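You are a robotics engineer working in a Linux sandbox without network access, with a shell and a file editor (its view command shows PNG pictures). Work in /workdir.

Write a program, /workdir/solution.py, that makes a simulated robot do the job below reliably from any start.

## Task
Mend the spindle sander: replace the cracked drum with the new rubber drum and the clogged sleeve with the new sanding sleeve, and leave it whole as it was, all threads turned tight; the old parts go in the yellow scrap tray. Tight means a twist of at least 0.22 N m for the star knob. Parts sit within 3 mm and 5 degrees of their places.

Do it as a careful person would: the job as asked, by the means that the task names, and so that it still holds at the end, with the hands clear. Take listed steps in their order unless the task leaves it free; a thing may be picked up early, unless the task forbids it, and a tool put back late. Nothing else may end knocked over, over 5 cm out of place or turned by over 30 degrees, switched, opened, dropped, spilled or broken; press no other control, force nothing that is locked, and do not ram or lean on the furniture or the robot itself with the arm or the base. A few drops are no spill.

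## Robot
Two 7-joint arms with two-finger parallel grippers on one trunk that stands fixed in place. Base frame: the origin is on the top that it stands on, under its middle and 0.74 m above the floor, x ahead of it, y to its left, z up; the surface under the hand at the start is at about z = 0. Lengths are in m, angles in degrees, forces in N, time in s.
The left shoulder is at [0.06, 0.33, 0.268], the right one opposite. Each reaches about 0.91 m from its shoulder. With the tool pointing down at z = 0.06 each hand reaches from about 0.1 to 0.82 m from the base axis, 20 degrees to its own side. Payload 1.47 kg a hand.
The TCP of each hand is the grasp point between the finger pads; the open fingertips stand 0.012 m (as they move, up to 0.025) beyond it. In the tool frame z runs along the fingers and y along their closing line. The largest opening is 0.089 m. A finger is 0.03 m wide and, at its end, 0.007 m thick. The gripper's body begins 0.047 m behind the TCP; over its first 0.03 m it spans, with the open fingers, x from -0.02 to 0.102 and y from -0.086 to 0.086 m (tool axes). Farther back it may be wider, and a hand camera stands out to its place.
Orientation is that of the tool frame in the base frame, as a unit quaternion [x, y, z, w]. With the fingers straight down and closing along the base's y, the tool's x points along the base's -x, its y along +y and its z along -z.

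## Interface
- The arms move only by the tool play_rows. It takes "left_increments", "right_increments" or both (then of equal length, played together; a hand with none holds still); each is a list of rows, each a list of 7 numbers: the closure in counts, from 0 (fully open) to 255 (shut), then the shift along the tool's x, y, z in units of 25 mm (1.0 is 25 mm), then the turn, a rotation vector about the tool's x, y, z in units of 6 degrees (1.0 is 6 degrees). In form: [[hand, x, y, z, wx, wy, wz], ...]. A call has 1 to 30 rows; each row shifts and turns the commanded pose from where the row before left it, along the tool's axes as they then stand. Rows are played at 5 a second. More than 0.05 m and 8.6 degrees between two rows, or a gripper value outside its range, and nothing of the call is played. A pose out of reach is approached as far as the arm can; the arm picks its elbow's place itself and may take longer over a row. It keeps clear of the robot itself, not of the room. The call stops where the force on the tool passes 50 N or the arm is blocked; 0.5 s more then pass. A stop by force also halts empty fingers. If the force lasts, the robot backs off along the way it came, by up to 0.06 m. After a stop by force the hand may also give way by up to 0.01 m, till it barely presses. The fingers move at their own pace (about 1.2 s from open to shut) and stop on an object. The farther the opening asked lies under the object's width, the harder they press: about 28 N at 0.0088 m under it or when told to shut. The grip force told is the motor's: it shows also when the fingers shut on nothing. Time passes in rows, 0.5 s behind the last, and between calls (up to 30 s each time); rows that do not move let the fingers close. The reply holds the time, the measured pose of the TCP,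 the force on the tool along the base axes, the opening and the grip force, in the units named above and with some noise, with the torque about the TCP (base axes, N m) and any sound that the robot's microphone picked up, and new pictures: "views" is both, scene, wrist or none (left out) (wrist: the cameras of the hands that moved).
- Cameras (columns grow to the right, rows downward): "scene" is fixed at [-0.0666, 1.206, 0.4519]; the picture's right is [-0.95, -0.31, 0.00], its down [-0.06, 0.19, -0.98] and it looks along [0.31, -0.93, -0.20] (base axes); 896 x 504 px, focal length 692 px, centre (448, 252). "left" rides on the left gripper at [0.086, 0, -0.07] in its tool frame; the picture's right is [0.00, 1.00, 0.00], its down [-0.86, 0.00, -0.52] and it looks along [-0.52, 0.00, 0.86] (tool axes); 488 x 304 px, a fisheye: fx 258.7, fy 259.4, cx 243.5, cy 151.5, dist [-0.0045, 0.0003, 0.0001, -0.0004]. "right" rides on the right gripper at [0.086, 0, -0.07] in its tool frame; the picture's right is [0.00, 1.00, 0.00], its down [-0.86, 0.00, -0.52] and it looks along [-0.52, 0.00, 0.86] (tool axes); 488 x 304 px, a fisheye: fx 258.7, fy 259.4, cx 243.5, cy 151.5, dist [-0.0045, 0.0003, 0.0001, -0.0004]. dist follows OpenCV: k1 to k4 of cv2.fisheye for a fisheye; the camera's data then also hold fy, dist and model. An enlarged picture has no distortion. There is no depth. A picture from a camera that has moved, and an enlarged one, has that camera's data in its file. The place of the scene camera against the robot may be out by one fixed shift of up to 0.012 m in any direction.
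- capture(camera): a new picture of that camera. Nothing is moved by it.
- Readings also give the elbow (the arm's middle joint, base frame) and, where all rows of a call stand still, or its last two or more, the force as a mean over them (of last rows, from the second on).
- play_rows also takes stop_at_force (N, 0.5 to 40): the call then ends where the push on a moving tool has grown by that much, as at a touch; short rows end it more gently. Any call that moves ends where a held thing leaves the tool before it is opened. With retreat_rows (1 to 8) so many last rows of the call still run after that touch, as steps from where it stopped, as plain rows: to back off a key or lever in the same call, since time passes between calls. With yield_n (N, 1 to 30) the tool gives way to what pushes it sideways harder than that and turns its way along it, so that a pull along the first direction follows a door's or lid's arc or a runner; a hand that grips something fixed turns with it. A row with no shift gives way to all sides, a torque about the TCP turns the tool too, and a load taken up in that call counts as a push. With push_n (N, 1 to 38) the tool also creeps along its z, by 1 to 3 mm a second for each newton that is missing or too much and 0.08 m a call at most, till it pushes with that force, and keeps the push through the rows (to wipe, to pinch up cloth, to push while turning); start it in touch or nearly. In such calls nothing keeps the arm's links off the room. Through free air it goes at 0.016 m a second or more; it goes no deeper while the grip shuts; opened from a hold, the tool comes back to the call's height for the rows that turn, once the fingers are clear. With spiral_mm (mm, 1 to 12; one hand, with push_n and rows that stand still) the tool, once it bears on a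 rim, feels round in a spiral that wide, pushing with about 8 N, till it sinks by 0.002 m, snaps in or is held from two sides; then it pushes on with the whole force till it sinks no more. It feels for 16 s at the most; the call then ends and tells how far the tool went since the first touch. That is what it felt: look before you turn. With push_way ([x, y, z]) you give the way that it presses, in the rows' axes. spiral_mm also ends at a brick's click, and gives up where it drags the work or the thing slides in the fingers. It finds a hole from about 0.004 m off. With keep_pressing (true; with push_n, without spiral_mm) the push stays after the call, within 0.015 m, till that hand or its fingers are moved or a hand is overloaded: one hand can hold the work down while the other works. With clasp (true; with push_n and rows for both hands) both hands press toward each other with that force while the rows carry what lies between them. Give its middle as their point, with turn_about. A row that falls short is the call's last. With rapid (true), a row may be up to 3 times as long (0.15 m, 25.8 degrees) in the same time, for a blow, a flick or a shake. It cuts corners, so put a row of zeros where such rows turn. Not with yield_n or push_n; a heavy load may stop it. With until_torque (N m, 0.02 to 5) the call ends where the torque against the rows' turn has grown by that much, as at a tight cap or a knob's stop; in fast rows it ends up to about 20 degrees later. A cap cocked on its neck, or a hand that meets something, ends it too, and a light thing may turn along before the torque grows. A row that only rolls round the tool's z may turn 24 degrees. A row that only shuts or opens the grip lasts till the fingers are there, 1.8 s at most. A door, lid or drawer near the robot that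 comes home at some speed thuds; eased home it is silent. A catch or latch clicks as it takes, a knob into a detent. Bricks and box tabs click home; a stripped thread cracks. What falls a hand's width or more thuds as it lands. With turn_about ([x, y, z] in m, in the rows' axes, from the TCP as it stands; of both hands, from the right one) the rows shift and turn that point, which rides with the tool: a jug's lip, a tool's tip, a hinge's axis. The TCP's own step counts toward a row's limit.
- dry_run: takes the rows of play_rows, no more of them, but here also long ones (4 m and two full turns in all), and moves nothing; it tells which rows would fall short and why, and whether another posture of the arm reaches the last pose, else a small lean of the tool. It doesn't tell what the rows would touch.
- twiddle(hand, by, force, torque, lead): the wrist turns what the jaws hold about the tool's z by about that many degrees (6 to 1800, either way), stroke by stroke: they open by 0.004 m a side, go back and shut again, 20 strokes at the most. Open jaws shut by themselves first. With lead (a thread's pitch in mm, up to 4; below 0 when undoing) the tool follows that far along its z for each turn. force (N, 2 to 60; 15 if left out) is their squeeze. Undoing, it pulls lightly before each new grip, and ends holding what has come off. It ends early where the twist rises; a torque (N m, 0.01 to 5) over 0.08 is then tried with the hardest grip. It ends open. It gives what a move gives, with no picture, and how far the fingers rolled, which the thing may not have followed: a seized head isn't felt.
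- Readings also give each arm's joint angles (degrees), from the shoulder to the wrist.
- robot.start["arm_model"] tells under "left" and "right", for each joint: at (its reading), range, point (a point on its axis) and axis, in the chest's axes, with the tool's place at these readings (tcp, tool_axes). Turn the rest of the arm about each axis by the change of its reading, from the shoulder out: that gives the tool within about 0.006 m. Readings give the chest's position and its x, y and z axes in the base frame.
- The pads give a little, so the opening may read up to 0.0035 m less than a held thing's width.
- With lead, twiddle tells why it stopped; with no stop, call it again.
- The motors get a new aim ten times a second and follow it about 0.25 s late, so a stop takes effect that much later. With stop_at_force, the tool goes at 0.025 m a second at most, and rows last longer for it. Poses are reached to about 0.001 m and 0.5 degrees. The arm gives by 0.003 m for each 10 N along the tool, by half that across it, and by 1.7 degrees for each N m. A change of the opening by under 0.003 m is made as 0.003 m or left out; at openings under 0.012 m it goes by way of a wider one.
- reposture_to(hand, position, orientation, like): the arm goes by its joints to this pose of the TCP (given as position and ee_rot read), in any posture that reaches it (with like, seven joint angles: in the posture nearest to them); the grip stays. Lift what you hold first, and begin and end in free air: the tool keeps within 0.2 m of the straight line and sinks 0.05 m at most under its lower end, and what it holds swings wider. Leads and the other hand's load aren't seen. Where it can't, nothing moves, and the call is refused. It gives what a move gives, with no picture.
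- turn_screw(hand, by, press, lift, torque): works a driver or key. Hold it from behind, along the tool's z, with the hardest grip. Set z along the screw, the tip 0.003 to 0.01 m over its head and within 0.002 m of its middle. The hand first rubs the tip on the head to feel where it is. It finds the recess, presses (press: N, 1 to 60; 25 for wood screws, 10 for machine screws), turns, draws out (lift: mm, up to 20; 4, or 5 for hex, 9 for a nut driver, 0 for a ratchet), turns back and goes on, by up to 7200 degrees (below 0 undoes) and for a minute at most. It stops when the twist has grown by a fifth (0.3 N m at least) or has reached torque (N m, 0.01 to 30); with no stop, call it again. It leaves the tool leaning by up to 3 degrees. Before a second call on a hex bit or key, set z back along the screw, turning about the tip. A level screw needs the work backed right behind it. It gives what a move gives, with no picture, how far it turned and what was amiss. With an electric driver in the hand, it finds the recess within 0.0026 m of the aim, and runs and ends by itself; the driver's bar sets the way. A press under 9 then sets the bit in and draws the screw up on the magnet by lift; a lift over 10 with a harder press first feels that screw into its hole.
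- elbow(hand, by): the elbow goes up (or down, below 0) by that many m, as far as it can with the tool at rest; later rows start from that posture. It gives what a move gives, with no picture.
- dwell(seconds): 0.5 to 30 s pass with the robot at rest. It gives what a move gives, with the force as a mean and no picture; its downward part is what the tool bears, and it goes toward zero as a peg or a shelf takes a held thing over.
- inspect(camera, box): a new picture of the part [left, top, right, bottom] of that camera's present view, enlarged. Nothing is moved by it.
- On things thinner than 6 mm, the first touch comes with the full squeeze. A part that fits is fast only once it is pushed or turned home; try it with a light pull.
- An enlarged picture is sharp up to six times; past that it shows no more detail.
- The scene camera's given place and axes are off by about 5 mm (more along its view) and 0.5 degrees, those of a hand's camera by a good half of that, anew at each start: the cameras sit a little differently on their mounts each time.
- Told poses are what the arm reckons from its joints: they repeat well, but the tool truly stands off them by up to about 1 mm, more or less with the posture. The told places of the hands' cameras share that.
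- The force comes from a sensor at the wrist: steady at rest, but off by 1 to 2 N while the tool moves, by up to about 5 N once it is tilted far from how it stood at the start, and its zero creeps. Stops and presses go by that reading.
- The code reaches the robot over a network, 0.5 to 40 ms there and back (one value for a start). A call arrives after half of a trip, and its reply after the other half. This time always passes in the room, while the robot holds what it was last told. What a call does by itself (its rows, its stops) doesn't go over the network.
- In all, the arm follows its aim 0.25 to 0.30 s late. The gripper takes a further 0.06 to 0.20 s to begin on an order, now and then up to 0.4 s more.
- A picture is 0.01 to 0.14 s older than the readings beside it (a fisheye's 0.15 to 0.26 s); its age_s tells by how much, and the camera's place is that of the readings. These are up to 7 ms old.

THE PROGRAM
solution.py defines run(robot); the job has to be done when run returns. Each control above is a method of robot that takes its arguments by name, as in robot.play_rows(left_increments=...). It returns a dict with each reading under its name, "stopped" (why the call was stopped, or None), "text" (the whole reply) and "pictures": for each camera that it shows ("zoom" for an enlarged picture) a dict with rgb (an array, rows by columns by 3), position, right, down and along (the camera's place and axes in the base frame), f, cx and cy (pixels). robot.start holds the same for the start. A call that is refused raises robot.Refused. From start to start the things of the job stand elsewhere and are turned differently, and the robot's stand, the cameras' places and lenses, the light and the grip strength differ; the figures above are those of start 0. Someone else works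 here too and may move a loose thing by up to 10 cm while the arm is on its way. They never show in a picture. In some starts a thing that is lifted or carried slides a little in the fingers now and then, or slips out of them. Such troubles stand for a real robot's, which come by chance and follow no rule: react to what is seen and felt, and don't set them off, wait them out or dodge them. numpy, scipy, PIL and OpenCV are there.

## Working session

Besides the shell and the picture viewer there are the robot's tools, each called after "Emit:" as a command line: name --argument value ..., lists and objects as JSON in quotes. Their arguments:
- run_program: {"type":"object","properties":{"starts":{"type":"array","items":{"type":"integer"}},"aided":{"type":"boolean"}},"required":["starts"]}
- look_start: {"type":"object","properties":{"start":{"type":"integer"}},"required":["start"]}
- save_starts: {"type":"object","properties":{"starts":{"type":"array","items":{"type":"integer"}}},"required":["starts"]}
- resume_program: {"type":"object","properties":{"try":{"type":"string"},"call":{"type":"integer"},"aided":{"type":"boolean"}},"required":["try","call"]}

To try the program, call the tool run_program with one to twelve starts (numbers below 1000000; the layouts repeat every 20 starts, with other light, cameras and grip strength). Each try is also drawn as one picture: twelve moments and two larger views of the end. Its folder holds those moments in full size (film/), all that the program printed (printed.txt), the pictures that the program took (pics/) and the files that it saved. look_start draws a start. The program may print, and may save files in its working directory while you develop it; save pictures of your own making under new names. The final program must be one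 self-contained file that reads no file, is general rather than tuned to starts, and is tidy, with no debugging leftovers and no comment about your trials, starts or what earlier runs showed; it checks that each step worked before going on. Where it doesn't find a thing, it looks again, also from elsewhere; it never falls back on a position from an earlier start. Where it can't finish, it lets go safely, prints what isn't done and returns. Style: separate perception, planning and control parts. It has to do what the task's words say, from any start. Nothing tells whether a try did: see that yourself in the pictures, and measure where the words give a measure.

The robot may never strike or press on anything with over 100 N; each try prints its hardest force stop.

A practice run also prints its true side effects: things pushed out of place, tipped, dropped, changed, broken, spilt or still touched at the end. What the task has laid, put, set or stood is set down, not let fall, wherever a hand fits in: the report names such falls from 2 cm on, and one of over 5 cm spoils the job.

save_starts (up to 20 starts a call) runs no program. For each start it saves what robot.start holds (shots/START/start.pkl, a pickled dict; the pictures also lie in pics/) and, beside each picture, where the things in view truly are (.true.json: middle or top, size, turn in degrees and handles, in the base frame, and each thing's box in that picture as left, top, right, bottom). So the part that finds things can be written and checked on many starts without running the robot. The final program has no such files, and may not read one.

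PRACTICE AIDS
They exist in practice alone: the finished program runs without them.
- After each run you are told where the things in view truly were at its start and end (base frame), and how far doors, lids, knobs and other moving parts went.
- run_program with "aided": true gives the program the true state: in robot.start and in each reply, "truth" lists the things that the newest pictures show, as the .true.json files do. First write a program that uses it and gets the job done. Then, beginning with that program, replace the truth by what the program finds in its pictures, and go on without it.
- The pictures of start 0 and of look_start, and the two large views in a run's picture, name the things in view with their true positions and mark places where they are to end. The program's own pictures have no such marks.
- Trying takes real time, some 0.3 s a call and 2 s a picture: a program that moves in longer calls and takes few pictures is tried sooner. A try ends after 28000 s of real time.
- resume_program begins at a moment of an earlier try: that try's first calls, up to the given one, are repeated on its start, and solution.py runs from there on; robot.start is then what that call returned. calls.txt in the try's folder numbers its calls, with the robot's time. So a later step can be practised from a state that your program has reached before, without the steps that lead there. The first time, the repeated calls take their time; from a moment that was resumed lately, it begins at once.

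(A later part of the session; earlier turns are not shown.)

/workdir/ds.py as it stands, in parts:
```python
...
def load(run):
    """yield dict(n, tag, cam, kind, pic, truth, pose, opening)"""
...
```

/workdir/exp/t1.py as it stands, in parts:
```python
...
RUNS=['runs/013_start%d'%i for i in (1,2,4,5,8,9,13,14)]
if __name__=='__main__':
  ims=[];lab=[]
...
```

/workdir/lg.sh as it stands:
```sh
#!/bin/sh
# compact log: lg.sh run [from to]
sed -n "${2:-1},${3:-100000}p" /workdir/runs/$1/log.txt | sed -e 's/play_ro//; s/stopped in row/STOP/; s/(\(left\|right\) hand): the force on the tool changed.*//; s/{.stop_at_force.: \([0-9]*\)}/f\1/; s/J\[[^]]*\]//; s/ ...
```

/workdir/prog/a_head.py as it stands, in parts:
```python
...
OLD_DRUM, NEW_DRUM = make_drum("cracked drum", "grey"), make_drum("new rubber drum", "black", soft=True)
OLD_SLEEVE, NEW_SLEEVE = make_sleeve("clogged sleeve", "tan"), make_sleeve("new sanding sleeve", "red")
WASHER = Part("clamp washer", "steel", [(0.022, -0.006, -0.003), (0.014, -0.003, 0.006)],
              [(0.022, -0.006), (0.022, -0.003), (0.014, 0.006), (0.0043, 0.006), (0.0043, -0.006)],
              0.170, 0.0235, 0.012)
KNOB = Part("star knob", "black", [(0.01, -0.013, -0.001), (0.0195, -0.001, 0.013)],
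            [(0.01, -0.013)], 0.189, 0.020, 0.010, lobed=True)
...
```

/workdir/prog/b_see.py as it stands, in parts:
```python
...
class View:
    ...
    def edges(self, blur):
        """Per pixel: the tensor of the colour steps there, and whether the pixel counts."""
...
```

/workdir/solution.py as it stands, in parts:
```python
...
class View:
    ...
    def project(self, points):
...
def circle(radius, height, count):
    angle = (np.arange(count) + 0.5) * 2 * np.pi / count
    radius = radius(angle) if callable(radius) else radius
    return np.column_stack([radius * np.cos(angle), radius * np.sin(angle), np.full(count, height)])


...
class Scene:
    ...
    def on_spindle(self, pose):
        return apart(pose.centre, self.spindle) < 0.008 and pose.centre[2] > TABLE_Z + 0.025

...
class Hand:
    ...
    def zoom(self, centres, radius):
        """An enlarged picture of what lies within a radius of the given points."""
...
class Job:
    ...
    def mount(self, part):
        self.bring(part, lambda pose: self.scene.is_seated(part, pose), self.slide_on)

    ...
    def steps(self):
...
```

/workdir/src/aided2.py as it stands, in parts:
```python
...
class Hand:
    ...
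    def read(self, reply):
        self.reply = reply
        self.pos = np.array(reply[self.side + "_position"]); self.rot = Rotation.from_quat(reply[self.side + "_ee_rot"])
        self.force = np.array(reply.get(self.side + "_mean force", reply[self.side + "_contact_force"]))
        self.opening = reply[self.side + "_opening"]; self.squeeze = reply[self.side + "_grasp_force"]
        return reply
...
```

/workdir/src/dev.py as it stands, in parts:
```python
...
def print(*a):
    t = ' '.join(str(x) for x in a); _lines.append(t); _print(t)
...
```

```bash
cd /workdir; n=$(grep -n "not caught" runs/015_start50/log.txt | head -1 | cut -d: -f1); ./lg.sh 015_start50 $((n-22)) $((n+32)); echo; grep -n "dry" runs/015_start32/log.txt | head -12
```

```text
 #311 r t445 p[0.282,0.178,0.2026] yaw-114 F[0.7,-0.2,0.0] M[0.05,0.1,0.01] o0.0607 g0 
 #312 inspect {'camera': 'right','box': [182,81,292,191]}
 #313 r t447 p[0.2822,0.1788,0.1651] yaw-114 F[0.6,-0.3,-0.1] M[0.05,0.1,0.01] o0.0607 g0 
 #314 inspect {'camera': 'right','box': [177,108,297,228]}
 #315 r t448 p[0.2813,0.1787,0.1652] yaw-113 F[0.6,-0.3,-0.1] M[0.05,0.09,0.01] o0.0607 g0 
 #316 r f4 t450 p[0.2811,0.1786,0.1329] yaw-113 F[0.9,-0.4,0.0] M[0.08,0.13,0.01] o0.0607 g0 
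 #317 r t452 p[0.2811,0.1786,0.1331] yaw-113 F[0.8,-0.4,0.3] M[0.08,0.13,0.02] o0.0392 g25 
 T star knob [0.281,0.179,0.113] yaw 7.0 tilt 0 in tool [ 0.3 -0.3 20.1]
 #318 r f15 t453 p[0.2811,0.1781,0.1429] yaw-113 F[0.9,-0.4,-0.4] M[0.06,0.13,0.01] o0.0392 g25 
 T star knob [0.281,0.178,0.123] yaw 7.0 tilt 0 in tool [-0.2 -0.1 19.9]
 #320 r t458 p[0.2157,0.1295,0.2383] yaw11 F[0.9,-0.3,-0.3] M[0.06,0.13,0.01] o0.0392 g25 
 T star knob [0.216,0.13,0.218] yaw 131.0 tilt 0 in tool [-0.4 0.5 20.3]
 #321 inspect {'camera': 'right','box': [112,56,360,304]}
 #322 r t460 p[0.2142,0.1302,0.2265] yaw11 F[0.6,-0.4,-0.4] M[0.06,0.09,0.01] o0.0392 g25 
 T star knob [0.215,0.131,0.207] yaw 131.0 tilt 0 in tool [-1. 0.7 19.5]
 #323 r f4 t461 p[0.2144,0.1307,0.222] yaw11 F[0.6,-0.6,-0.2] M[0.1,0.09,0.01] o0.0392 g26 
 T star knob [0.215,0.131,0.202] yaw 131.0 tilt 0 in tool [-0.7 0.2 20. ]
 #324 r f4 t462 p[0.2143,0.1295,0.2164] yaw11 F[0.6,-3.4,1.3] M[0.01,0.19,0.01] o0.0392 g25 STOP 4 
 T clamp washer [0.215,0.13,0.17] yaw -90.0 tilt 0 in tool [-0.9 0.5 46.4]
 T star knob [0.215,0.13,0.196] yaw 131.0 tilt 0 in tool [-0.8 0.4 20.4]
 #325 r f15 t464 p[0.2145,0.13,0.2163] yaw-42 F[1.0,-3.8,0.7] M[-0.1,0.09,0.04] o0.0392 g25 {'right hand out of reach,approached as far as the arm can': 'row 9 (row 9: the arm would meet the other arm
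 #326 r f4 t466 p[0.2145,0.13,0.2163] yaw-42 F[1.2,-3.2,-1.0] M[-0.08,0.08,0.0] o0.0392 g25 
Trying again: the star knob has not caught its thread
 #327 r f15 t466 p[0.2145,0.13,0.2163] yaw-42 F[1.2,-3.2,-1.2] M[-0.08,0.08,0.0] o0.0392 g25 {'right hand out of reach,approached as far as the arm can': 'row 1 (row 1: the arm would meet the other ar
 #328 r t468 p[0.2148,0.131,0.2172] yaw-42 F[0.7,-0.2,-0.2] M[0.04,0.1,0.01] o0.0570 g0 
 #329 r t468 p[0.2148,0.1309,0.2171] yaw-42 F[0.7,-0.2,-0.2] M[0.05,0.1,0.01] o0.0570 g0 {'right hand out of reach,approached as far as the arm can': 'row 1 (row 1: the arm would meet the other arm; s
Backing out: the right hand was stopped on its way
 #330 r t469 p[0.2148,0.1309,0.2171] yaw-42 F[0.7,-0.3,-0.1] M[0.06,0.09,0.01] o0.0670 g0 
 #331 r f15 t470 p[0.2148,0.1309,0.2171] yaw-42 F[0.7,-0.2,-0.2] M[0.04,0.1,0.0] o0.0670 g0 {'right hand out of reach,approached as far as the arm can': 'row 1 (row 1: the arm would meet the other arm
 #332 dry {'right hand would fall short': 'row 1,2 (row 1: the arm would meet the other arm; short by 0.103 m and 0.0 degrees; another posture of the arm reach
 #333 dry {'right hand would fall short': 'row 1,2,3 (row 1: the arm would meet the other arm; short by 0.103 m and 0.0 degrees; another posture of the arm re
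 #334 dry {'right hand would fall short': 'row 1,2,3,4,5 (row 1: the arm would meet the other arm; short by 0.103 m and 0.0 degrees; another posture of the 
 #335 dry {'right hand would fall short': 'row 1,2 (row 1: the arm would meet the other arm; short by 0.213 m and 0.0 degrees; another posture of the arm reach
 #336 dry {'right hand would fall short': 'row 1 (row 1: the arm would meet the other arm; short by 0.213 m and 0.0 degrees; another posture of the arm reaches 
 #337 dry {'right hand would fall short': 'row 1 (row 1: the arm would meet the other arm; short by 0.213 m and 0.0 degrees; another posture of the arm reaches 
 #338 dry {'right hand would fall short': 'row 1 (row 1: the arm would meet the other arm; short by 0.213 m and 0.0 degrees; another posture of the arm reaches 
 #339 dry {'right hand would fall short': 'row 1,2 (row 1: the arm would meet the other arm; short by 0.213 m and 0.0 degrees; another posture of the arm reach
 #340 r t471 p[0.2148,0.1309,0.2171] yaw-42 F[0.6,-0.2,-0.3] M[0.04,0.09,0.0] o0.0670 g0 {'right hand out of reach,approached as far as the arm can': 'row 1 (row 1: the arm would meet the other arm; s
Trying again: the right hand was stopped on its way
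 #341 r t472 p[0.2147,0.1309,0.217] yaw-42 F[0.6,-0.2,-0.2] M[0.04,0.08,0.01] o0.0770 g0 
 #342 r f15 t473 p[0.2147,0.1309,0.217] yaw-42 F[0.6,-0.3,-0.2] M[0.05,0.08,0.01] o0.0770 g0 {'right hand out of reach,approached as far as the arm can': 'row 1 (row 1: the arm would meet the other ar
 #343 dry {'right hand would fall short': 'row 1,2 (row 1: the arm would meet the other arm; short by 0.103 m and 0.0 degrees; another posture of the arm reach
 #344 dry {'right hand would fall short': 'row 1,2,3 (row 1: the arm would meet the other arm; short by 0.103 m and 0.0 degrees; another posture of the arm re
 #345 dry {'right hand would fall short': 'row 1,2,3,4,5 (row 1: the arm would meet the other arm; short by 0.103 m and 0.0 degrees; another posture of the 
 #346 dry {'right hand would fall short': 'row 1,2 (row 1: the arm would meet the other arm; short by 0.213 m and 0.0 degrees; another posture of the arm reach
 #347 dry {'right hand would fall short': 'row 1 (row 1: the arm would meet the other arm; short by 0.213 m and 0.0 degrees; another posture of the arm reaches 
 #348 dry {'right hand would fall short': 'row 1 (row 1: the arm would meet the other arm; short by 0.213 m and 0.0 degrees; another posture of the arm reaches 
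 #349 dry {'right hand would fall short': 'row 1 (row 1: the arm would meet the other arm; short by 0.213 m and 0.0 degrees; another posture of the arm reaches 
 #350 dry {'right hand would fall short': 'row 1,2 (row 1: the arm would meet the other arm; short by 0.213 m and 0.0 degrees; another posture of the arm reach
 #351 r t474 p[0.2147,0.1309,0.2171] yaw-42 F[0.6,-0.2,-0.2] M[0.05,0.09,0.01] o0.0770 g0 {'right hand out of reach,approached as far as the arm can': 'row 1 (row 1: the arm would meet the other arm; 
Trying again: the right hand was stopped on its way
 #352 r t475 p[0.2147,0.1309,0.2171] yaw-42 F[0.6,-0.3,-0.2] M[0.05,0.09,0.01] o0.0869 g0 
 #353 r f15 t476 p[0.2147,0.1309,0.2171] yaw-42 F[0.6,-0.3,-0.2] M[0.05,0.07,0.0] o0.0869 g0 {'right hand out of reach,approached as far as the arm can': 'row 1 (row 1: the arm would meet the other ar
 #354 dry {'right hand would fall short': 'row 1,2 (row 1: the arm would meet the other arm; short by 0.103 m and 0.0 degrees; another posture of the arm reach
 #355 dry {'right hand would fall short': 'row 1,2,3 (row 1: the arm would meet the other arm; short by 0.103 m and 0.0 degrees; another posture of the arm re

222:  #200 dry {'left hand would fall short': 'row 4, 5, 6 (row 4: joint 2, 4 at its end (1 is at the shoulder); short by 0.007 m and 0.0 degrees; another posture of
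223:  #201 dry {'left hand would fall short': 'row 5, 6, 7 (row 5: joint 2, 4 at its end (1 is at the shoulder); short by 0.007 m and 0.0 degrees; another posture of
224:  #202 dry {'left hand would fall short': 'row 5, 6, 7 (row 5: joint 2, 4 at its end (1 is at the shoulder); short by 0.007 m and 0.0 degrees; another posture of
231:  #209 dry {'right hand would fall short': 'row 3, 4, 5, 6 (row 3: the arm would meet the other arm; short by 0.043 m and 2.0 degrees; no clear posture reaches t
232:  #210 dry {'right hand would fall short': 'row 3, 4, 5, 6 (row 3: the arm would meet the other arm; short by 0.037 m and 0.0 degrees; no clear posture reaches t
233:  #211 dry {'right hand would fall short': 'row 3, 4, 5, 6 (row 3: the arm would meet the other arm; short by 0.039 m and 2.0 degrees; no clear posture reaches t
242:  #219 dry {'left hand would fall short': 'row 4, 5, 6 (row 4: joint 2, 4 at its end (1 is at the shoulder); short by 0.007 m and 0.0 degrees; another posture of
243:  #220 dry {'left hand would fall short': 'row 4, 5, 6 (row 4: joint 2, 4 at its end (1 is at the shoulder); short by 0.007 m and 0.0 degrees; another posture of
244:  #221 dry {'left hand would fall short': 'row 4, 5, 6 (row 4: joint 2, 4 at its end (1 is at the shoulder); short by 0.007 m and 0.0 degrees; another posture of
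250:  #227 dry {'right hand would fall short': 'row 3, 4, 5, 6 (row 3: the arm would meet the other arm; short by 0.043 m and 2.0 degrees; no clear posture reaches t
251:  #228 dry {'right hand would fall short': 'row 3, 4, 5, 6 (row 3: the arm would meet the other arm; short by 0.037 m and 0.0 degrees; no clear posture reaches t
252:  #229 dry {'right hand would fall short': 'row 3, 4, 5, 6 (row 3: the arm would meet the other arm; short by 0.04 m and 2.0 degrees; no clear posture reaches th
```

```bash
cd /workdir; n=$(grep -n "stopped on its way" runs/015_start25/log.txt | head -1 | cut -d: -f1); ./lg.sh 015_start25 $((n-10)) $((n+75)) | grep -v inspect
```

```text
 #247 r t376 p[0.3253,0.1148,0.1508] yaw-121 F[-0.4,0.0,0.2] M[0.0,-0.05,0.0] o0.0497 g0 
 #249 r t378 p[0.325,0.1159,0.1511] yaw-120 F[-0.3,0.0,0.1] M[0.0,-0.04,0.0] o0.0497 g0 
 #250 r f4 t379 p[0.3249,0.1161,0.1296] yaw-120 F[-0.2,-0.5,0.0] M[0.08,-0.02,0.01] o0.0497 g0 
 #251 r t381 p[0.3249,0.1161,0.1296] yaw-120 F[-0.2,-0.5,0.3] M[0.09,-0.03,0.01] o0.0273 g28 
 #252 r f15 t382 p[0.3251,0.1156,0.1396] yaw-120 F[-0.1,-0.1,-0.7] M[0.02,-0.01,0.0] o0.0273 g28 
 T clamp washer [0.325,0.115,0.116] yaw -90.0 tilt 0 in tool [-0.5 0.1 23.6]
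 #254 r t383 p[0.3067,0.0884,0.2344] yaw-121 F[0.0,-0.5,-0.1] M[0.06,0.01,0.0] o0.0157 g0 STOP 6 (right hand): the held thing left the tool; the commanded pose is now the measured one 
 T clamp washer [0.323,0.114,0.106] yaw -74.0 tilt 0 in tool [ 30.2 1.1 128.4]
Trying again: the right hand was stopped on its way
 #255 r f15 t384 p[0.3069,0.0882,0.2446] yaw-121 F[-0.4,-0.1,-0.3] M[0.02,-0.05,0.0] o0.0157 g0 
Backing out: the clamp washer has left the fingers
 #256 r t386 p[0.3068,0.0882,0.2446] yaw-121 F[-0.4,-0.1,-0.2] M[0.02,-0.06,0.0] o0.0255 g0 
 #257 r f15 t388 p[0.3068,0.0879,0.2941] yaw-121 F[-0.3,-0.3,-0.2] M[0.05,-0.03,0.0] o0.0255 g0 
 #259 r t390 p[0.307,0.0887,0.3201] yaw-120 F[-0.3,-0.2,-0.2] M[0.04,-0.03,0.0] o0.0255 g0 
 #260 capture {'camera': 'right'}
 #268 r t398 p[0.3069,0.0885,0.3197] yaw140 F[0.1,0.0,0.0] M[0.0,0.02,0.01] o0.0255 g0 
 #269 capture {'camera': 'right'}
 #277 r t409 p[0.3068,0.0878,0.3202] yaw-21 F[-0.1,-0.1,-0.2] M[0.02,-0.01,0.01] o0.0255 g0 
 #278 capture {'camera': 'right'}
 #286 r t419 p[0.37,-0.1,0.4303] yaw-180 F[0.1,-0.1,0.2] M[0.01,0.02,0.0] o0.0255 g0 
 #287 capture {'camera': 'right'}
 #295 r t428 p[0.3003,-0.1199,0.4297] yaw-60 F[-0.1,-0.1,-0.3] M[0.02,0.0,0.01] o0.0255 g0 
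 #296 capture {'camera': 'right'}
 #304 r t437 p[0.3786,-0.36,0.4311] yaw180 F[-0.2,0.1,-0.1] M[-0.01,-0.02,0.0] o0.0255 g0 
 #305 capture {'camera': 'right'}
 #313 r t445 p[0.2796,-0.4505,0.4291] yaw-100 F[0.0,-0.5,0.1] M[0.08,0.01,0.0] o0.0255 g0 
 #314 capture {'camera': 'right'}
 #321 r t452 p[0.2483,-0.0001,0.429] yaw-170 F[-0.2,-0.4,0.0] M[0.07,-0.03,0.0] o0.0255 g0 
 #322 capture {'camera': 'right'}
 #329 r repostu t459 p[0.2656,-0.5893,0.4196] yaw129 F[0.1,-0.6,0.0] M[0.1,0.02,0.0] o0.0255 g0 
 #330 r t461 p[0.2647,-0.591,0.4205] yaw128 F[0.0,-0.5,-0.4] M[0.08,0.0,0.01] o0.0255 g0 
 #331 l repostu t464 p[0.3697,0.0998,0.4298] yaw-180 F[0.6,0.1,-0.3] M[-0.01,0.09,-0.01] o0.0616 g0 
 #332 l t465 p[0.3696,0.0998,0.4299] yaw-180 F[0.5,0.1,0.0] M[-0.02,0.09,0.0] o0.0616 g0 
 #334 l t466 p[0.3706,0.1004,0.4299] yaw-180 F[0.6,0.3,0.1] M[-0.06,0.09,0.01] o0.0616 g0 
 #335 capture {'camera': 'left'}
```

```bash
cd /workdir; grep -n "repostu" runs/015_start50/log.txt | cut -c1-200; grep -n "#325 \|#327 " runs/015_start50/log.txt; sed -n '44,62p' runs/015_start50/log.txt | cut -c1-190; grep -c "out of reach" runs/015_start*/log.txt; python3 - <<'EOF'
import pickle
L = pickle.load(open('/workdir/runs/015_start32/log.pkl','rb'))
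for n,name,kw,tag,d,tr in L:
    if n in (200,201,202): print(n, {k:v for k,v in d.items() if 'short' in k})
L = pickle.load(open('/workdir/runs/015_start50/log.pkl','rb'))
for n,name,kw,tag,d,tr in L:
    if n in (325,332): print(n, {k:v for k,v in d.items() if k not in ('truth','pictures')})
EOF
```

```text
1:  #1 l repostu  t4 p[0.2648, 0.5899, 0.4202] yaw-128 F[0.1, 0.3, -0.1] M[-0.05, 0.0, 0.0] o0.0888 g0 J[-51, -25, 0, 109, 0, 95, 0]  
3:  #3 r repostu  t9 p[0.3699, -0.0998, 0.4294] yaw180 F[-0.2, 0.0, -0.2] M[0.0, -0.04, 0.0] o0.0888 g0 J[31, -14, 4, 98, 1, 95, 35]  
210:  #189 r repostu  t272 p[0.2641, -0.5907, 0.4198] yaw128 F[0.3, -0.7, -0.4] M[0.11, 0.04, 0.01] o0.0544 g0 J[-52, -25, 0, 109, 0, 95, 0]  
212:  #191 l repostu  t276 p[0.3703, 0.0994, 0.4298] yaw180 F[0.4, 0.5, 0.0] M[-0.08, 0.07, -0.01] o0.0888 g0 J[33, -14, 2, 98, 0, 95, 35]  
274:  #244 l repostu  t365 p[0.2647, 0.5904, 0.4198] yaw-128 F[0.2, 0.3, -0.1] M[-0.05, 0.03, -0.01] o0.0607 g0 J[-51, -25, 0, 109, 0, 95, 0]  
276:  #246 r repostu  t369 p[0.3699, -0.0996, 0.4294] yaw-180 F[0.4, -0.4, -0.2] M[0.06, 0.05, 0.01] o0.0544 g0 J[33, -14, 2, 98, 0, 95, 36]  
361:  #325 r play_ro {'stop_at_force': 15} t464 p[0.2145, 0.13, 0.2163] yaw-42 F[1.0, -3.8, 0.7] M[-0.1, 0.09, 0.04] o0.0392 g25 J[37, 4, 34, 114, -2, 61, -64]  {'right hand out of reach, approached as far as the arm can': 'row 9 (row 9: the arm would meet the other arm; short by 0.0 m and 8.0 degrees)'}
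364:  #327 r play_ro {'stop_at_force': 15} t466 p[0.2145, 0.13, 0.2163] yaw-42 F[1.2, -3.2, -1.2] M[-0.08, 0.08, 0.0] o0.0392 g25 J[37, 4, 34, 114, -2, 61, -64]  {'right hand out of reach, approached as far as the arm can': 'row 1 (row 1: the arm would meet the other arm; short by 0.003 m and 0.0 degrees)'}
  #48 r play_ro  t65 p[0.2151, 0.1295, 0.21] yaw30 F[-0.1, -1.0, 2.8] M[-0.31, 0.02, -0.03] o0.0392 g25 J[35, 5, 36, 115, -3, 61, -136]  
        T star knob [0.215, 0.13, 0.19] yaw 150.0 tilt 0  in tool [-0.2  0.6 20. ]
  #49 r play_ro {'stop_at_force': 15} t66 p[0.2151, 0.1295, 0.21] yaw30 F[0.5, 1.4, 0.6] M[-0.28, 0.01, 0.02] o0.0392 g25 J[35, 5, 36, 115, -3, 61, -136]  
  #50 r play_ro {'stop_at_force': 4} t67 p[0.2151, 0.1295, 0.21] yaw30 F[0.1, 0.6, 0.2] M[-0.02, 0.0, 0.0] o0.0392 g26 J[35, 5, 36, 114, -3, 61, -135] stopped in row 3 (right hand): the forc
  #51 r play_ro  t68 p[0.2152, 0.1294, 0.21] yaw30 F[-0.1, -0.3, -0.3] M[0.04, -0.01, 0.0] o0.0507 g0 J[35, 4, 36, 115, -3, 60, -136]  
  #52 r play_ro  t71 p[0.215, 0.1297, 0.21] yaw150 F[-0.4, 0.0, -0.1] M[-0.01, -0.06, -0.01] o0.0507 g0 J[44, 4, 27, 115, -2, 60, 103]  
  #53 r play_ro  t72 p[0.2153, 0.1298, 0.2103] yaw150 F[-0.1, 0.0, 0.1] M[0.0, -0.02, 0.0] o0.0507 g0 J[44, 4, 27, 115, -2, 60, 103]  
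  #54 r play_ro  t74 p[0.2153, 0.1293, 0.2103] yaw150 F[-0.7, -2.5, 0.6] M[-0.01, 0.01, 0.0] o0.0392 g25 J[44, 4, 27, 115, -2, 61, 102]  
  #55 r play_ro  t76 p[0.2149, 0.1297, 0.2112] yaw30 F[-2.5, -1.8, 3.1] M[-0.01, -0.02, -0.04] o0.0392 g25 J[34, 4, 38, 115, -3, 60, -136]  
        T star knob [0.215, 0.13, 0.191] yaw 30.0 tilt 0  in tool [-0.2  0.2 20.2]
  #56 r play_ro {'stop_at_force': 15} t77 p[0.2149, 0.1297, 0.2112] yaw30 F[-2.6, -0.8, 1.0] M[0.02, -0.03, 0.04] o0.0392 g25 J[34, 4, 38, 115, -3, 60, -136]  
  #57 r play_ro {'stop_at_force': 4} t78 p[0.2149, 0.1297, 0.2112] yaw30 F[-1.2, 0.0, -0.1] M[-0.01, -0.03, 0.03] o0.0392 g25 J[34, 4, 38, 115, -3, 60, -136] stopped in row 3 (right hand): t
  #58 r play_ro  t79 p[0.2149, 0.1297, 0.2113] yaw30 F[-0.1, 0.0, -0.1] M[0.0, -0.02, 0.0] o0.0511 g0 J[34, 4, 38, 115, -3, 60, -136]  
  #59 r play_ro  t82 p[0.2152, 0.1301, 0.2113] yaw150 F[-0.3, 0.0, -0.2] M[-0.01, -0.05, 0.0] o0.0511 g0 J[43, 4, 28, 115, -2, 60, 103]  
  #60 r play_ro  t83 p[0.2153, 0.1291, 0.2113] yaw150 F[-0.2, 0.0, -0.2] M[0.0, -0.03, 0.0] o0.0511 g0 J[43, 4, 28, 115, -2, 60, 102]  
  #61 r play_ro  t85 p[0.2155, 0.1295, 0.2115] yaw150 F[0.5, 1.3, -0.3] M[0.03, -0.07, 0.01] o0.0392 g25 J[43, 4, 28, 115, -2, 60, 102]  
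  #62 r play_ro  t87 p[0.2148, 0.1294, 0.2123] yaw30 F[-2.0, -0.9, 3.5] M[0.05, -0.04, -0.02] o0.0392 g25 J[32, 5, 39, 114, -3, 61, -136]  
  #63 r play_ro {'stop_at_force': 15} t88 p[0.2148, 0.1295, 0.2123] yaw30 F[-2.0, -1.1, 3.7] M[0.06, -0.04, -0.01] o0.0392 g25 J[32, 5, 39, 114, -3, 61, -136]  
  #64 r play_ro {'stop_at_force': 4} t89 p[0.2148, 0.1294, 0.2123] yaw30 F[-0.9, 0.3, -0.2] M[0.02, -0.03, 0.0] o0.0392 g25 J[32, 5, 39, 114, -3, 61, -136] stopped in row 3 (right hand): the
runs/015_start21/log.txt:0
runs/015_start22/log.txt:0
runs/015_start23/log.txt:0
runs/015_start25/log.txt:0
runs/015_start29/log.txt:0
runs/015_start32/log.txt:0
runs/015_start34/log.txt:0
runs/015_start37/log.txt:0
runs/015_start38/log.txt:0
runs/015_start46/log.txt:0
runs/015_start47/log.txt:0
runs/015_start50/log.txt:18
200 {'left hand would fall short': 'row 4, 5, 6 (row 4: joint 2, 4 at its end (1 is at the shoulder); short by 0.007 m and 0.0 degrees; another posture of the arm reaches the last pose)'}
201 {'left hand would fall short': 'row 5, 6, 7 (row 5: joint 2, 4 at its end (1 is at the shoulder); short by 0.007 m and 0.0 degrees; another posture of the arm reaches the last pose)'}
202 {'left hand would fall short': 'row 5, 6, 7 (row 5: joint 2, 4 at its end (1 is at the shoulder); short by 0.007 m and 0.0 degrees; another posture of the arm reaches the last pose)'}
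325 {'stopped': None, 'time_s': 464.5, 'left_position': [0.2651, 0.5899, 0.4198], 'left_ee_rot': [0.9, 0.436, -0.001, -0.002], 'left_contact_force': [0.1, 0.3, -0.3], 'left_moment': [-0.05, 0.03, -0.01], 'left_opening': 0.0607, 'left_grasp_force': 0.0, 'left_joint angles': [-51.5, -25.3, -0.1, 109.6, -0.2, 95.8, 0.1], 'left_elbow': [0.0111, 0.2689, 0.555], 'right_position': [0.2145, 0.13, 0.2163], 'right_ee_rot': [0.359, 0.933, -0.001, -0.001], 'right_contact_force': [1.0, -3.8, 0.7], 'right_moment': [-0.1, 0.09, 0.04], 'right_opening': 0.0392, 'right_grasp_force': 25.2, 'right_joint angles': [37.9, 4.5, 34.4, 114.5, -2.6, 61.9, -64.5], 'right_elbow': [0.094, -0.2661, 0.557], 'right hand out of reach, approached as far as the arm can': 'row 9 (row 9: the arm would meet the other arm; short by 0.0 m and 8.0 degrees)', "right joints allow a turn about the tool's z of": [0.0, -110.0], 'chest position': [0.0001, -0.0001, 0.2681], 'chest axes': [[1.0, 0.0, 0.0], [0.0, 1.0, 0.0], [0.0, 0.0, 1.0]]}
332 {'stopped': None, 'right hand would fall short': 'row 1, 2 (row 1: the arm would meet the other arm; short by 0.103 m and 0.0 degrees; another posture of the arm reaches the last pose)'}
```

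View /workdir/runs/015_start50/film.png

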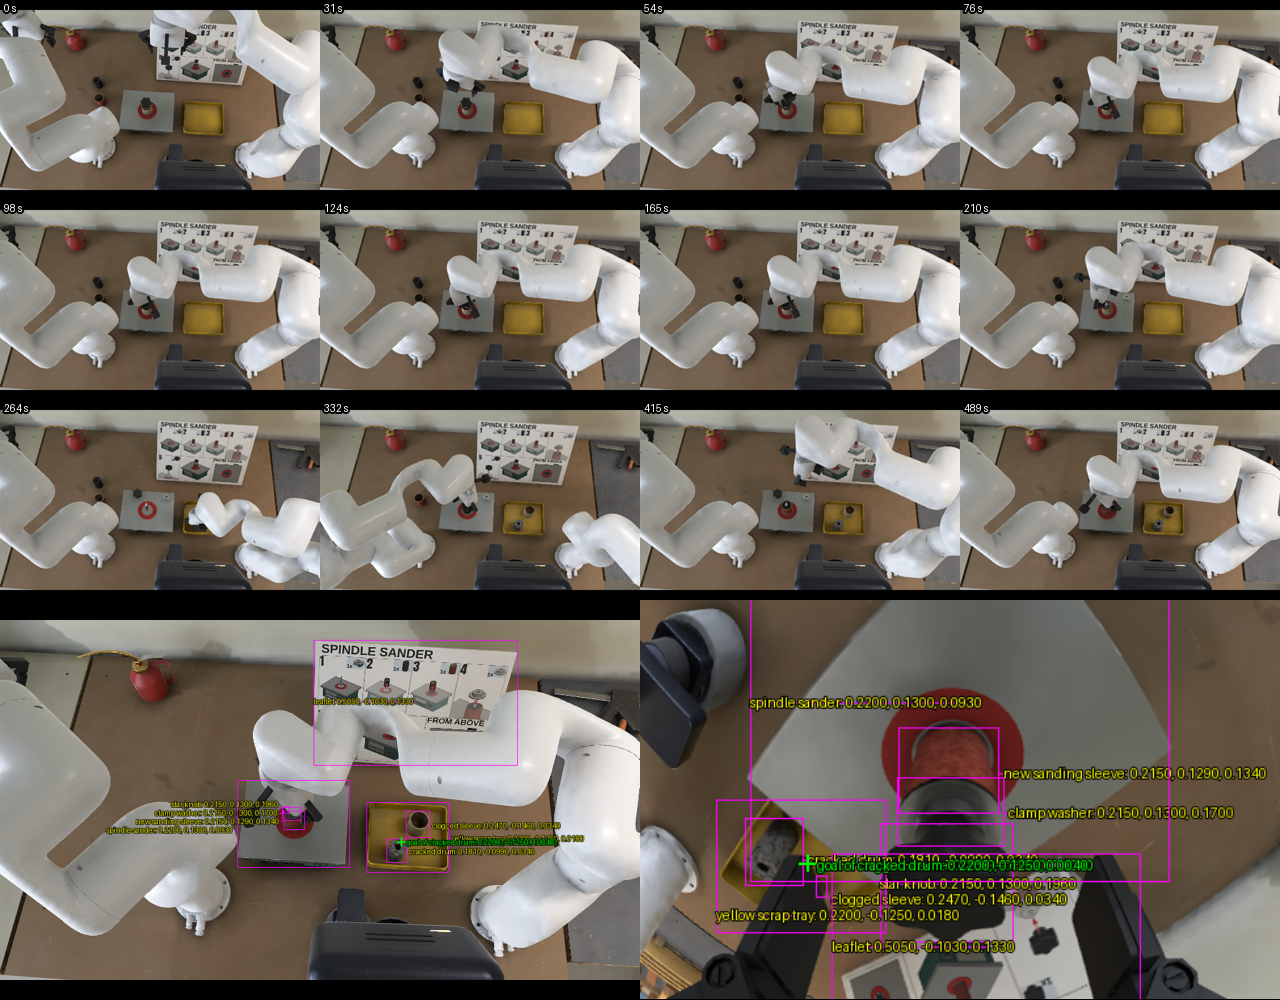

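```bash
cd /workdir; cat > replay.py <<'EOF'
"""Replay a logged run offline: the run's own program gets the logged replies."""
import pickle, cv2, numpy as np, sys
class Stop(BaseException): pass
class Refused(Exception): pass
def decode(d):
    d = dict(d)
    if 'pictures' in d:
        d['pictures'] = {c: {**{k: v for k, v in p.items() if k != 'png'}, 'rgb': cv2.imdecode(p['png'], 1)} for c, p in d['pictures'].items()}
    return d
class Fake:
    Refused = Refused
    def __init__(s, run, stop=None):
        s.log = pickle.load(open('/workdir/runs/%s/log.pkl' % run, 'rb')); s.n = 0; s.stop = stop
        s.start = decode(s.log[0][4])
    def truth(s, name):
        return s.log[s.n][5].get(name)
    def __getattr__(s, name):
        def call(**kw):
            if s.n + 1 >= len(s.log) or (s.stop and s.n + 1 >= s.stop): raise Stop()
            s.n += 1
            assert s.log[s.n][1] == name, ('diverged', s.n, name, s.log[s.n][1])
            return decode(s.log[s.n][4])
        return call
def module(run):
    src = open('/workdir/runs/%s/solution.py' % run).read().split('# ---------------------------------------------------------------- development wrapper')[0]
    G = {'__name__': 'sol'}; exec(compile(src, 'sol', 'exec'), G); return G
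def play(run, G=None, stop=None):
    G = G or module(run); robot = Fake(run, stop); G['ROBOT'] = robot
    job = G['Job'](robot); G['JOB'] = job
    try:
        for name, step in job.steps(): step()
    except Stop: pass
    except G['Trouble'] as t: print('gave up', t)
    return G, job, robot
def draw(G, view, part, pose, colour=(0, 255, 0), im=None):
    im = np.ascontiguousarray(view.rgb.astype(np.uint8)) if im is None else im
    eye = np.linalg.solve(pose.frame, view.eye - pose.centre)[None]
    pts, _, show = G['outline'](part, eye, 36)
    px = view.project(pts[0][show[0]] @ pose.frame.T + pose.centre)
    for p in px: cv2.circle(im, tuple(int(round(x)) for x in np.clip(p, -5000, 5000)), 2, colour, -1)
    return im
EOF
cat > exp/r1.py <<'EOF'
import sys; sys.path.insert(0, '/workdir')
import replay, numpy as np, pickle, cv2
run = sys.argv[1]
G = replay.module(run); out = []
def examine(self, part, pose, off):
    view = self.hand.zoom(pose.centre, np.hypot(part.radius, part.half) + 0.008 + off)
    on = self.scene.on_spindle(pose)
    if on: fit, q = G['refine_on_spindle'](view, part, pose, self.hand.spindle is not None)
    else: fit, q = G['refine_resting'](view, part, pose, off)
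    c = G['colour_share'](view, part, fit)
    t = G['ROBOT'].truth(part.name)
    err = np.linalg.norm(fit.centre - t['centre']) * 1000 if t else -1
    out.append(dict(run=run, n=G['ROBOT'].n, part=part.name, on=on, guess=tuple(pose), fit=tuple(fit), q=q, c=c, err=err, off=off, truth=t, mount=self.hand.mount.copy(), cal=self.hand.spindle is not None, side=self.hand.side))
    return fit, q if c > 0.5 else 0.0
G['Job'].examine = examine
G['print'] = lambda *a: None
replay.play(run, G)
pickle.dump(out, open('/workdir/exp/ex_%s.pkl' % run, 'wb'))
EOF
time (for s in 21 22 23 25 29 32 34 37 38 46 47 50; do echo 015_start$s; done | xargs -P 2 -n 1 python3 exp/r1.py)
python3 - <<'EOF'
import pickle, glob, numpy as np
R = sum((pickle.load(open(f,'rb')) for f in sorted(glob.glob('/workdir/exp/ex_015*.pkl'))), [])
for part in sorted({r['part'] for r in R}):
    for on in (True, False):
        good = [r for r in R if r['part']==part and r['on']==on and 0 <= r['err'] < 8]
        bad = [r for r in R if r['part']==part and r['on']==on and not 0 <= r['err'] < 8]
        if good: print(part, 'on' if on else 'off', len(good), 'q', np.round(np.percentile([r['q'] for r in good],[0,10,50,100]),2), 'c', np.round(np.percentile([r['c'] for r in good],[0,10,50]),2), 'err', np.round(np.percentile([r['err'] for r in good],[50,90,100]),1), '| false', len(bad), [(round(r['q'],2), round(r['c'],2)) for r in sorted(bad,key=lambda r:-r['q'])[:5]])
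for r in R:
    if 0 <= r['err'] < 8 and (r['q'] < 0.42 or r['c'] < 0.55): print(r['run'], r['n'], r['part'], r['on'], 'q %.2f c %.2f err %.1f' % (r['q'], r['c'], r['err']))
EOF
```

```text
gave up 8 attempts were not enough
gave up 8 attempts were not enough
gave up 8 attempts were not enough
gave up 8 attempts were not enough
gave up 8 attempts were not enough
clamp washer on 37 q [0.39 0.46 0.52 0.63] c [1. 1. 1.] err [1.1 1.7 2.3] | false 1 [(np.float64(0.45), np.float64(0.32))]
clamp washer off 57 q [0.23 0.39 0.55 0.71] c [1. 1. 1.] err [0.4 1.  1.5] | false 79 [(np.float64(0.67), np.float64(0.21)), (np.float64(0.46), np.float64(0.41)), (np.float64(0.44), np.float64(0.75)), (np.float64(0.43), np.float64(0.75)), (np.float64(0.43), np.float64(0.37))]
clogged sleeve on 24 q [0.67 0.68 0.71 0.75] c [0.62 0.86 1.  ] err [0.9 1.3 1.7] | false 0 []
clogged sleeve off 20 q [0.63 0.64 0.68 0.77] c [0.52 0.59 0.74] err [0.8 1.3 2. ] | false 0 []
cracked drum on 24 q [0.53 0.54 0.56 0.6 ] c [0.92 1.   1.  ] err [0.7 1.4 1.7] | false 1 [(np.float64(0.42), np.float64(0.9))]
cracked drum off 25 q [0.49 0.65 0.69 0.72] c [0.29 0.46 0.75] err [0.7 1.5 4.8] | false 9 [(np.float64(0.64), np.float64(0.81)), (np.float64(0.6), np.float64(0.64)), (np.float64(0.5), np.float64(0.58)), (np.float64(0.5), np.float64(0.46)), (np.float64(0.49), np.float64(1.0))]
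new rubber drum on 9 q [0.64 0.65 0.66 0.69] c [1. 1. 1.] err [0.8 1.8 2.4] | false 0 []
new rubber drum off 29 q [0.6  0.63 0.68 0.77] c [0.71 0.97 1.  ] err [0.9 4.8 7.8] | false 25 [(np.float64(0.79), np.float64(1.0)), (np.float64(0.77), np.float64(1.0)), (np.float64(0.6), np.float64(0.8)), (np.float64(0.32), np.float64(0.73)), (np.float64(0.29), np.float64(0.53))]
new sanding sleeve on 9 q [0.7  0.72 0.77 0.78] c [1. 1. 1.] err [0.9 1.1 1.2] | false 0 []
new sanding sleeve off 27 q [0.63 0.67 0.72 0.75] c [0.72 1.   1.  ] err [1.1 3.8 6. ] | false 12 [(np.float64(0.76), np.float64(1.0)), (np.float64(0.75), np.float64(1.0)), (np.float64(0.69), np.float64(1.0)), (np.float64(0.3), np.float64(0.0)), (np.float64(0.2), np.float64(0.0))]
star knob on 59 q [0.32 0.51 0.61 0.67] c [1. 1. 1.] err [0.9 1.6 2. ] | false 0 []
star knob off 30 q [0.57 0.58 0.6  0.64] c [0.85 1.   1.  ] err [0.8 1.4 1.7] | false 0 []
015_start22 174 cracked drum False q 0.70 c 0.44 err 0.7
015_start22 180 cracked drum False q 0.69 c 0.51 err 1.0
015_start22 340 cracked drum False q 0.69 c 0.29 err 1.0
015_start22 344 cracked drum False q 0.69 c 0.49 err 0.9
015_start25 270 clamp washer False q 0.37 c 1.00 err 0.1
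015_start25 274 clamp washer False q 0.23 c 1.00 err 0.3
015_start25 458 star knob True q 0.40 c 1.00 err 1.3
015_start29 39 star knob True q 0.32 c 1.00 err 1.3
015_start34 262 clamp washer False q 0.39 c 1.00 err 0.4
015_start34 270 clamp washer False q 0.40 c 1.00 err 0.4
015_start34 283 clamp washer False q 0.39 c 1.00 err 0.2
015_start34 304 clamp washer False q 0.38 c 1.00 err 0.2
015_start34 311 clamp washer False q 0.40 c 1.00 err 0.2
015_start34 315 clamp washer False q 0.24 c 1.00 err 0.3
015_start34 325 clamp washer False q 0.40 c 1.00 err 0.4
015_start37 161 clogged sleeve False q 0.66 c 0.52 err 0.5
015_start38 124 clamp washer True q 0.40 c 1.00 err 1.9
015_start38 134 clamp washer True q 0.39 c 1.00 err 2.3
015_start38 144 clamp washer True q 0.41 c 1.00 err 2.1
015_start47 179 cracked drum False q 0.70 c 0.47 err 0.7
015_start47 185 cracked drum False q 0.71 c 0.33 err 0.6
015_start50 147 clamp washer False q 0.42 c 1.00 err 0.5
015_start50 187 cracked drum False q 0.68 c 0.54 err 0.4
015_start50 251 clamp washer False q 0.41 c 1.00 err 0.7
015_start50 253 clamp washer False q 0.40 c 1.00 err 0.5
015_start50 259 clamp washer False q 0.41 c 1.00 err 0.5
015_start50 263 clamp washer False q 0.24 c 1.00 err 0.6
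015_start50 272 clamp washer False q 0.41 c 1.00 err 0.4
015_start50 274 clamp washer False q 0.40 c 1.00 err 0.4
015_start50 280 clamp washer False q 0.41 c 1.00 err 0.2
015_start50 284 clamp washer False q 0.24 c 1.00 err 0.4
015_start50 295 clamp washer False q 0.40 c 1.00 err 0.4
real	2m11.932s
user	4m3.593s
sys	0m8.759s
```

```bash
cd /workdir; cat > exp/r2.py <<'EOF'
import sys; sys.path.insert(0, '/workdir')
import replay, numpy as np, pickle, cv2, glob, ds
G = {'__name__': 'sol'}; exec(''.join(open(f).read() for f in sorted(glob.glob('/workdir/prog/[a-e]_*.py'))), G)
from scipy.spatial.transform import Rotation
_logs = {}
def log(run):
    if run not in _logs:
        if len(_logs) > 3: _logs.clear()
        _logs[run] = pickle.load(open('/workdir/runs/%s/log.pkl' % run, 'rb'))
    return _logs[run]
def view_of(run, n, side, mount):
    L = log(run); d = replay.decode(L[n][4]); pic = list(d['pictures'].values())[0]
    k = n
    while side + '_position' not in L[k][4] or L[k][1] in ('dry_run', 'inspect', 'capture'): k -= 1
    r = L[k][4]
    return G['View'](pic, np.array(r[side + '_position']), Rotation.from_quat(r[side + '_ee_rot']), r[side + '_opening'], mount)
PARTS = {p.name: p for p in (G[k] for k in 'OLD_DRUM NEW_DRUM OLD_SLEEVE NEW_SLEEVE WASHER KNOB'.split())}
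def records(pat='ex_0*'):
    return sum((pickle.load(open(f, 'rb')) for f in sorted(glob.glob('/workdir/exp/%s.pkl' % pat))), [])
def show(rs, out, cols=4, size=320, outline=True):
    ims = []
    for r in rs:
        v = view_of(r['run'], r['n'], r['side'], r['mount'])
        im = replay.draw(G, v, PARTS[r['part']], G['Pose'](*r['fit'])) if outline else v.rgb.astype(np.uint8)
        im = cv2.resize(im, (size, size), interpolation=cv2.INTER_AREA)
        cv2.putText(im, '%s #%d q%.2f c%.2f' % (r['run'][9:], r['n'], r['q'], r['c']), (3, 14), 0, 0.5, (255, 255, 0), 1)
        cv2.putText(im, '%s e%.0f' % (r['part'], r['err']), (3, 30), 0, 0.5, (255, 255, 0), 1)
        ims.append(im)
    while len(ims) % cols: ims.append(ims[0] * 0)
    cv2.imwrite(out, np.vstack([np.hstack(ims[i:i + cols]) for i in range(0, len(ims), cols)])[..., ::-1])
if __name__ == '__main__':
    R = records()
    want = [('22', 174), ('22', 340), ('25', 270), ('25', 274), ('29', 39), ('34', 262), ('38', 134), ('50', 253)]
    rs = [r for r in R if (r['run'][9:], r['n']) in want]
    rs += sorted([r for r in R if r['err'] > 8 and r['part'] == 'cracked drum'], key=lambda r: -r['q'])[:4]
    rs += sorted([r for r in R if r['err'] > 8 and r['part'] == 'clamp washer'], key=lambda r: -r['q'])[:4]
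    show(rs, '/workdir/exp/o.png')
EOF
python3 exp/r2.py
```

```text
(no output)
```

View /workdir/exp/o.png

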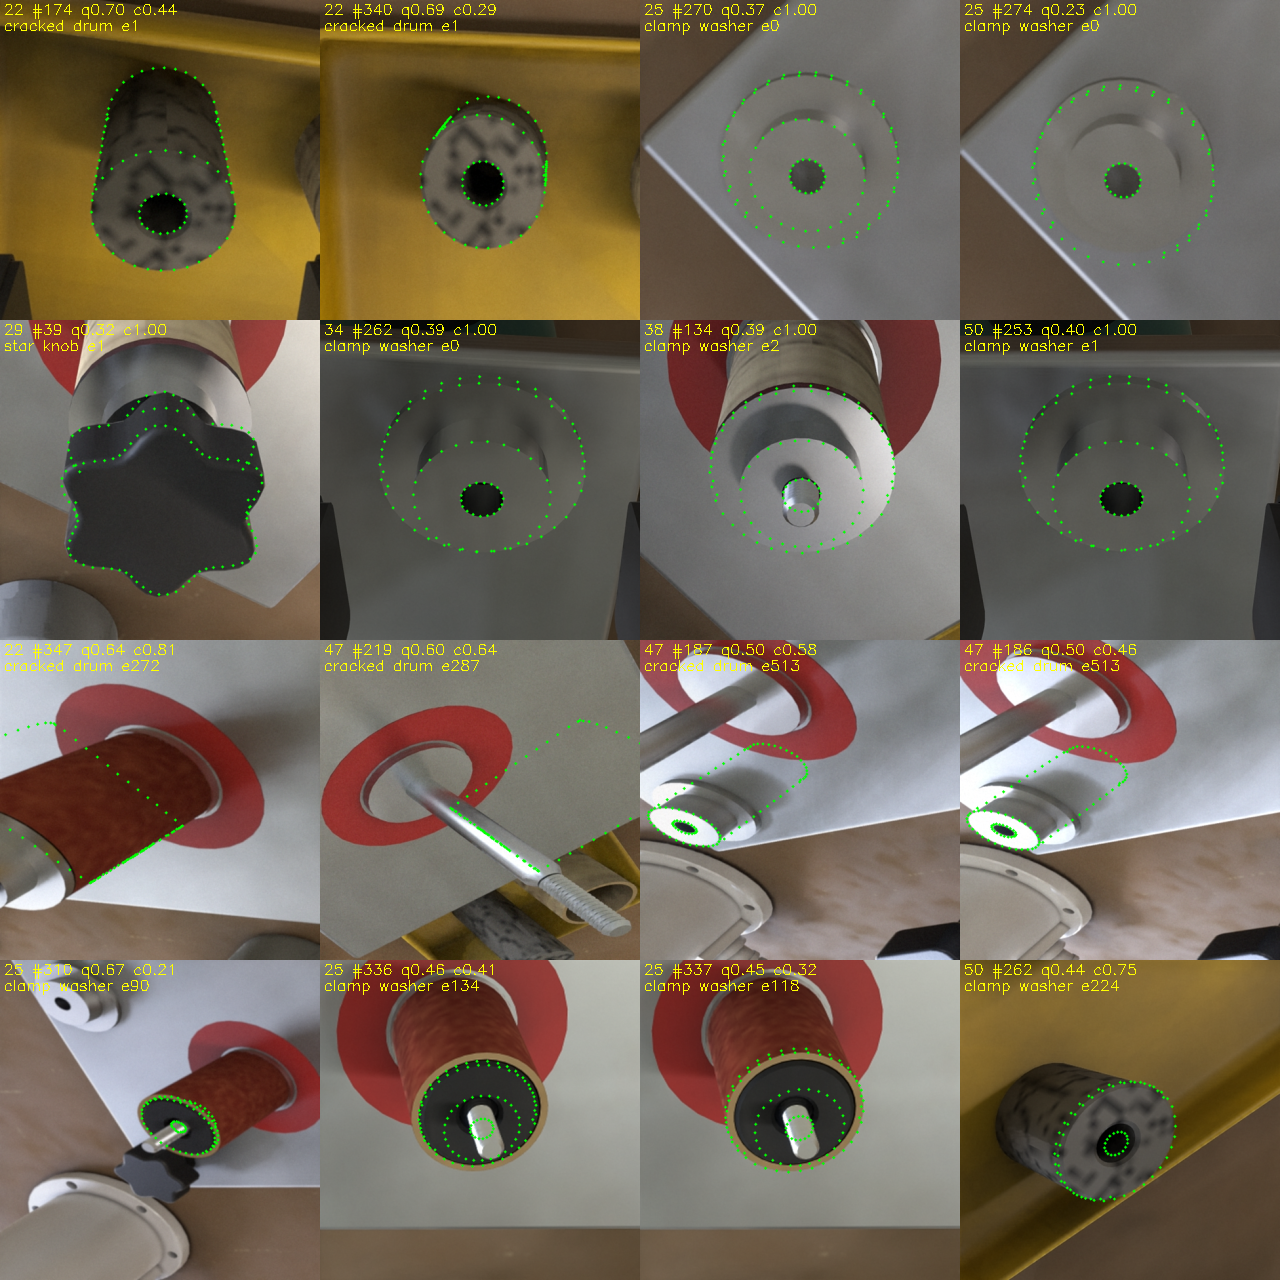

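```bash
cd /workdir; cat > exp/r3.py <<'EOF'
from r2 import *
R = records()
rows = []
for r in R:
    v = view_of(r['run'], r['n'], r['side'], r['mount'])
    E = v.edges(1.5); mag = np.sqrt(E[..., 0] + E[..., 2])[v.free > 0.5]
    part = PARTS[r['part']]; pose = G['Pose'](*r['fit'])
    zoom = v.focal[0] / 259
    rows.append((r['run'][9:], r['part'], r['err'], r['q'], zoom, *np.percentile(mag, [10, 25, 50, 75]), v.rgb.shape[0]))
import collections
by = collections.defaultdict(list)
for x in rows: by[x[0]].append(x[4:])
for k, a in by.items():
    a = np.array(a); print(k, len(a), 'zoom', np.round(np.percentile(a[:, 0], [0, 100]), 1), 'p25', np.round(np.percentile(a[:, 2], [0, 50, 100]), 3), 'p50', np.round(np.percentile(a[:, 3], [0, 50, 100]), 3), 'p75', np.round(np.percentile(a[:, 4], [0, 50, 100]), 3), a[0, -1])
for run in sorted({r['run'] for r in R})[:6]:
    L = log(run); out = []
    for n, name, kw, tag, d, tr in L:
        if name == 'capture':
            v = view_of(run, n, kw['camera'], np.zeros(6)); E = v.edges(0.8); out.append(np.percentile(np.sqrt(E[..., 0] + E[..., 2])[v.free > 0.5], [25, 50]))
    print(run, 'wide', np.round(np.percentile(out, [0, 50, 100], axis=0).T, 3).tolist())
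EOF
cd exp; python3 r3.py
```

```text
21 32 zoom [3.3 6.3] p25 [0.047 0.063 0.122] p50 [0.065 0.101 0.23 ] p75 [0.088 0.232 0.607] 488.0
22 36 zoom [2.5 6.1] p25 [0.053 0.086 0.164] p50 [0.083 0.139 0.276] p75 [0.152 0.272 0.608] 488.0
23 34 zoom [3. 7.] p25 [0.069 0.11  0.154] p50 [0.105 0.17  0.236] p75 [0.2   0.298 0.479] 488.0
25 94 zoom [2.3 7. ] p25 [0.033 0.074 0.135] p50 [0.052 0.125 0.239] p75 [0.136 0.265 0.72 ] 488.0
29 37 zoom [3.2 7. ] p25 [0.056 0.089 0.138] p50 [0.086 0.14  0.233] p75 [0.134 0.262 0.493] 488.0
32 18 zoom [3.4 7. ] p25 [0.081 0.103 0.169] p50 [0.124 0.159 0.291] p75 [0.204 0.29  0.587] 488.0
34 60 zoom [3. 7.] p25 [0.039 0.059 0.139] p50 [0.061 0.096 0.209] p75 [0.126 0.198 0.476] 488.0
37 17 zoom [3.3 7. ] p25 [0.043 0.056 0.087] p50 [0.073 0.091 0.154] p75 [0.119 0.226 0.454] 488.0
38 37 zoom [2.9 7. ] p25 [0.078 0.095 0.159] p50 [0.122 0.15  0.271] p75 [0.187 0.275 0.6  ] 488.0
46 38 zoom [3. 7.] p25 [0.033 0.055 0.134] p50 [0.051 0.09  0.205] p75 [0.094 0.23  0.471] 488.0
47 26 zoom [2.3 6.4] p25 [0.069 0.093 0.158] p50 [0.106 0.144 0.266] p75 [0.184 0.287 0.683] 488.0
50 48 zoom [3. 7.] p25 [0.04  0.065 0.114] p50 [0.062 0.104 0.18 ] p75 [0.132 0.212 0.458] 488.0
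015_start21 wide [[0.079, 0.085, 0.128], [0.138, 0.141, 0.206]]
015_start22 wide [[0.071, 0.122, 0.14], [0.128, 0.197, 0.229]]
015_start23 wide [[0.123, 0.142, 0.167], [0.206, 0.236, 0.274]]
015_start25 wide [[0.063, 0.106, 0.123], [0.113, 0.174, 0.227]]
015_start29 wide [[0.077, 0.117, 0.125], [0.147, 0.196, 0.209]]
015_start32 wide [[0.079, 0.132, 0.152], [0.138, 0.208, 0.244]]
```

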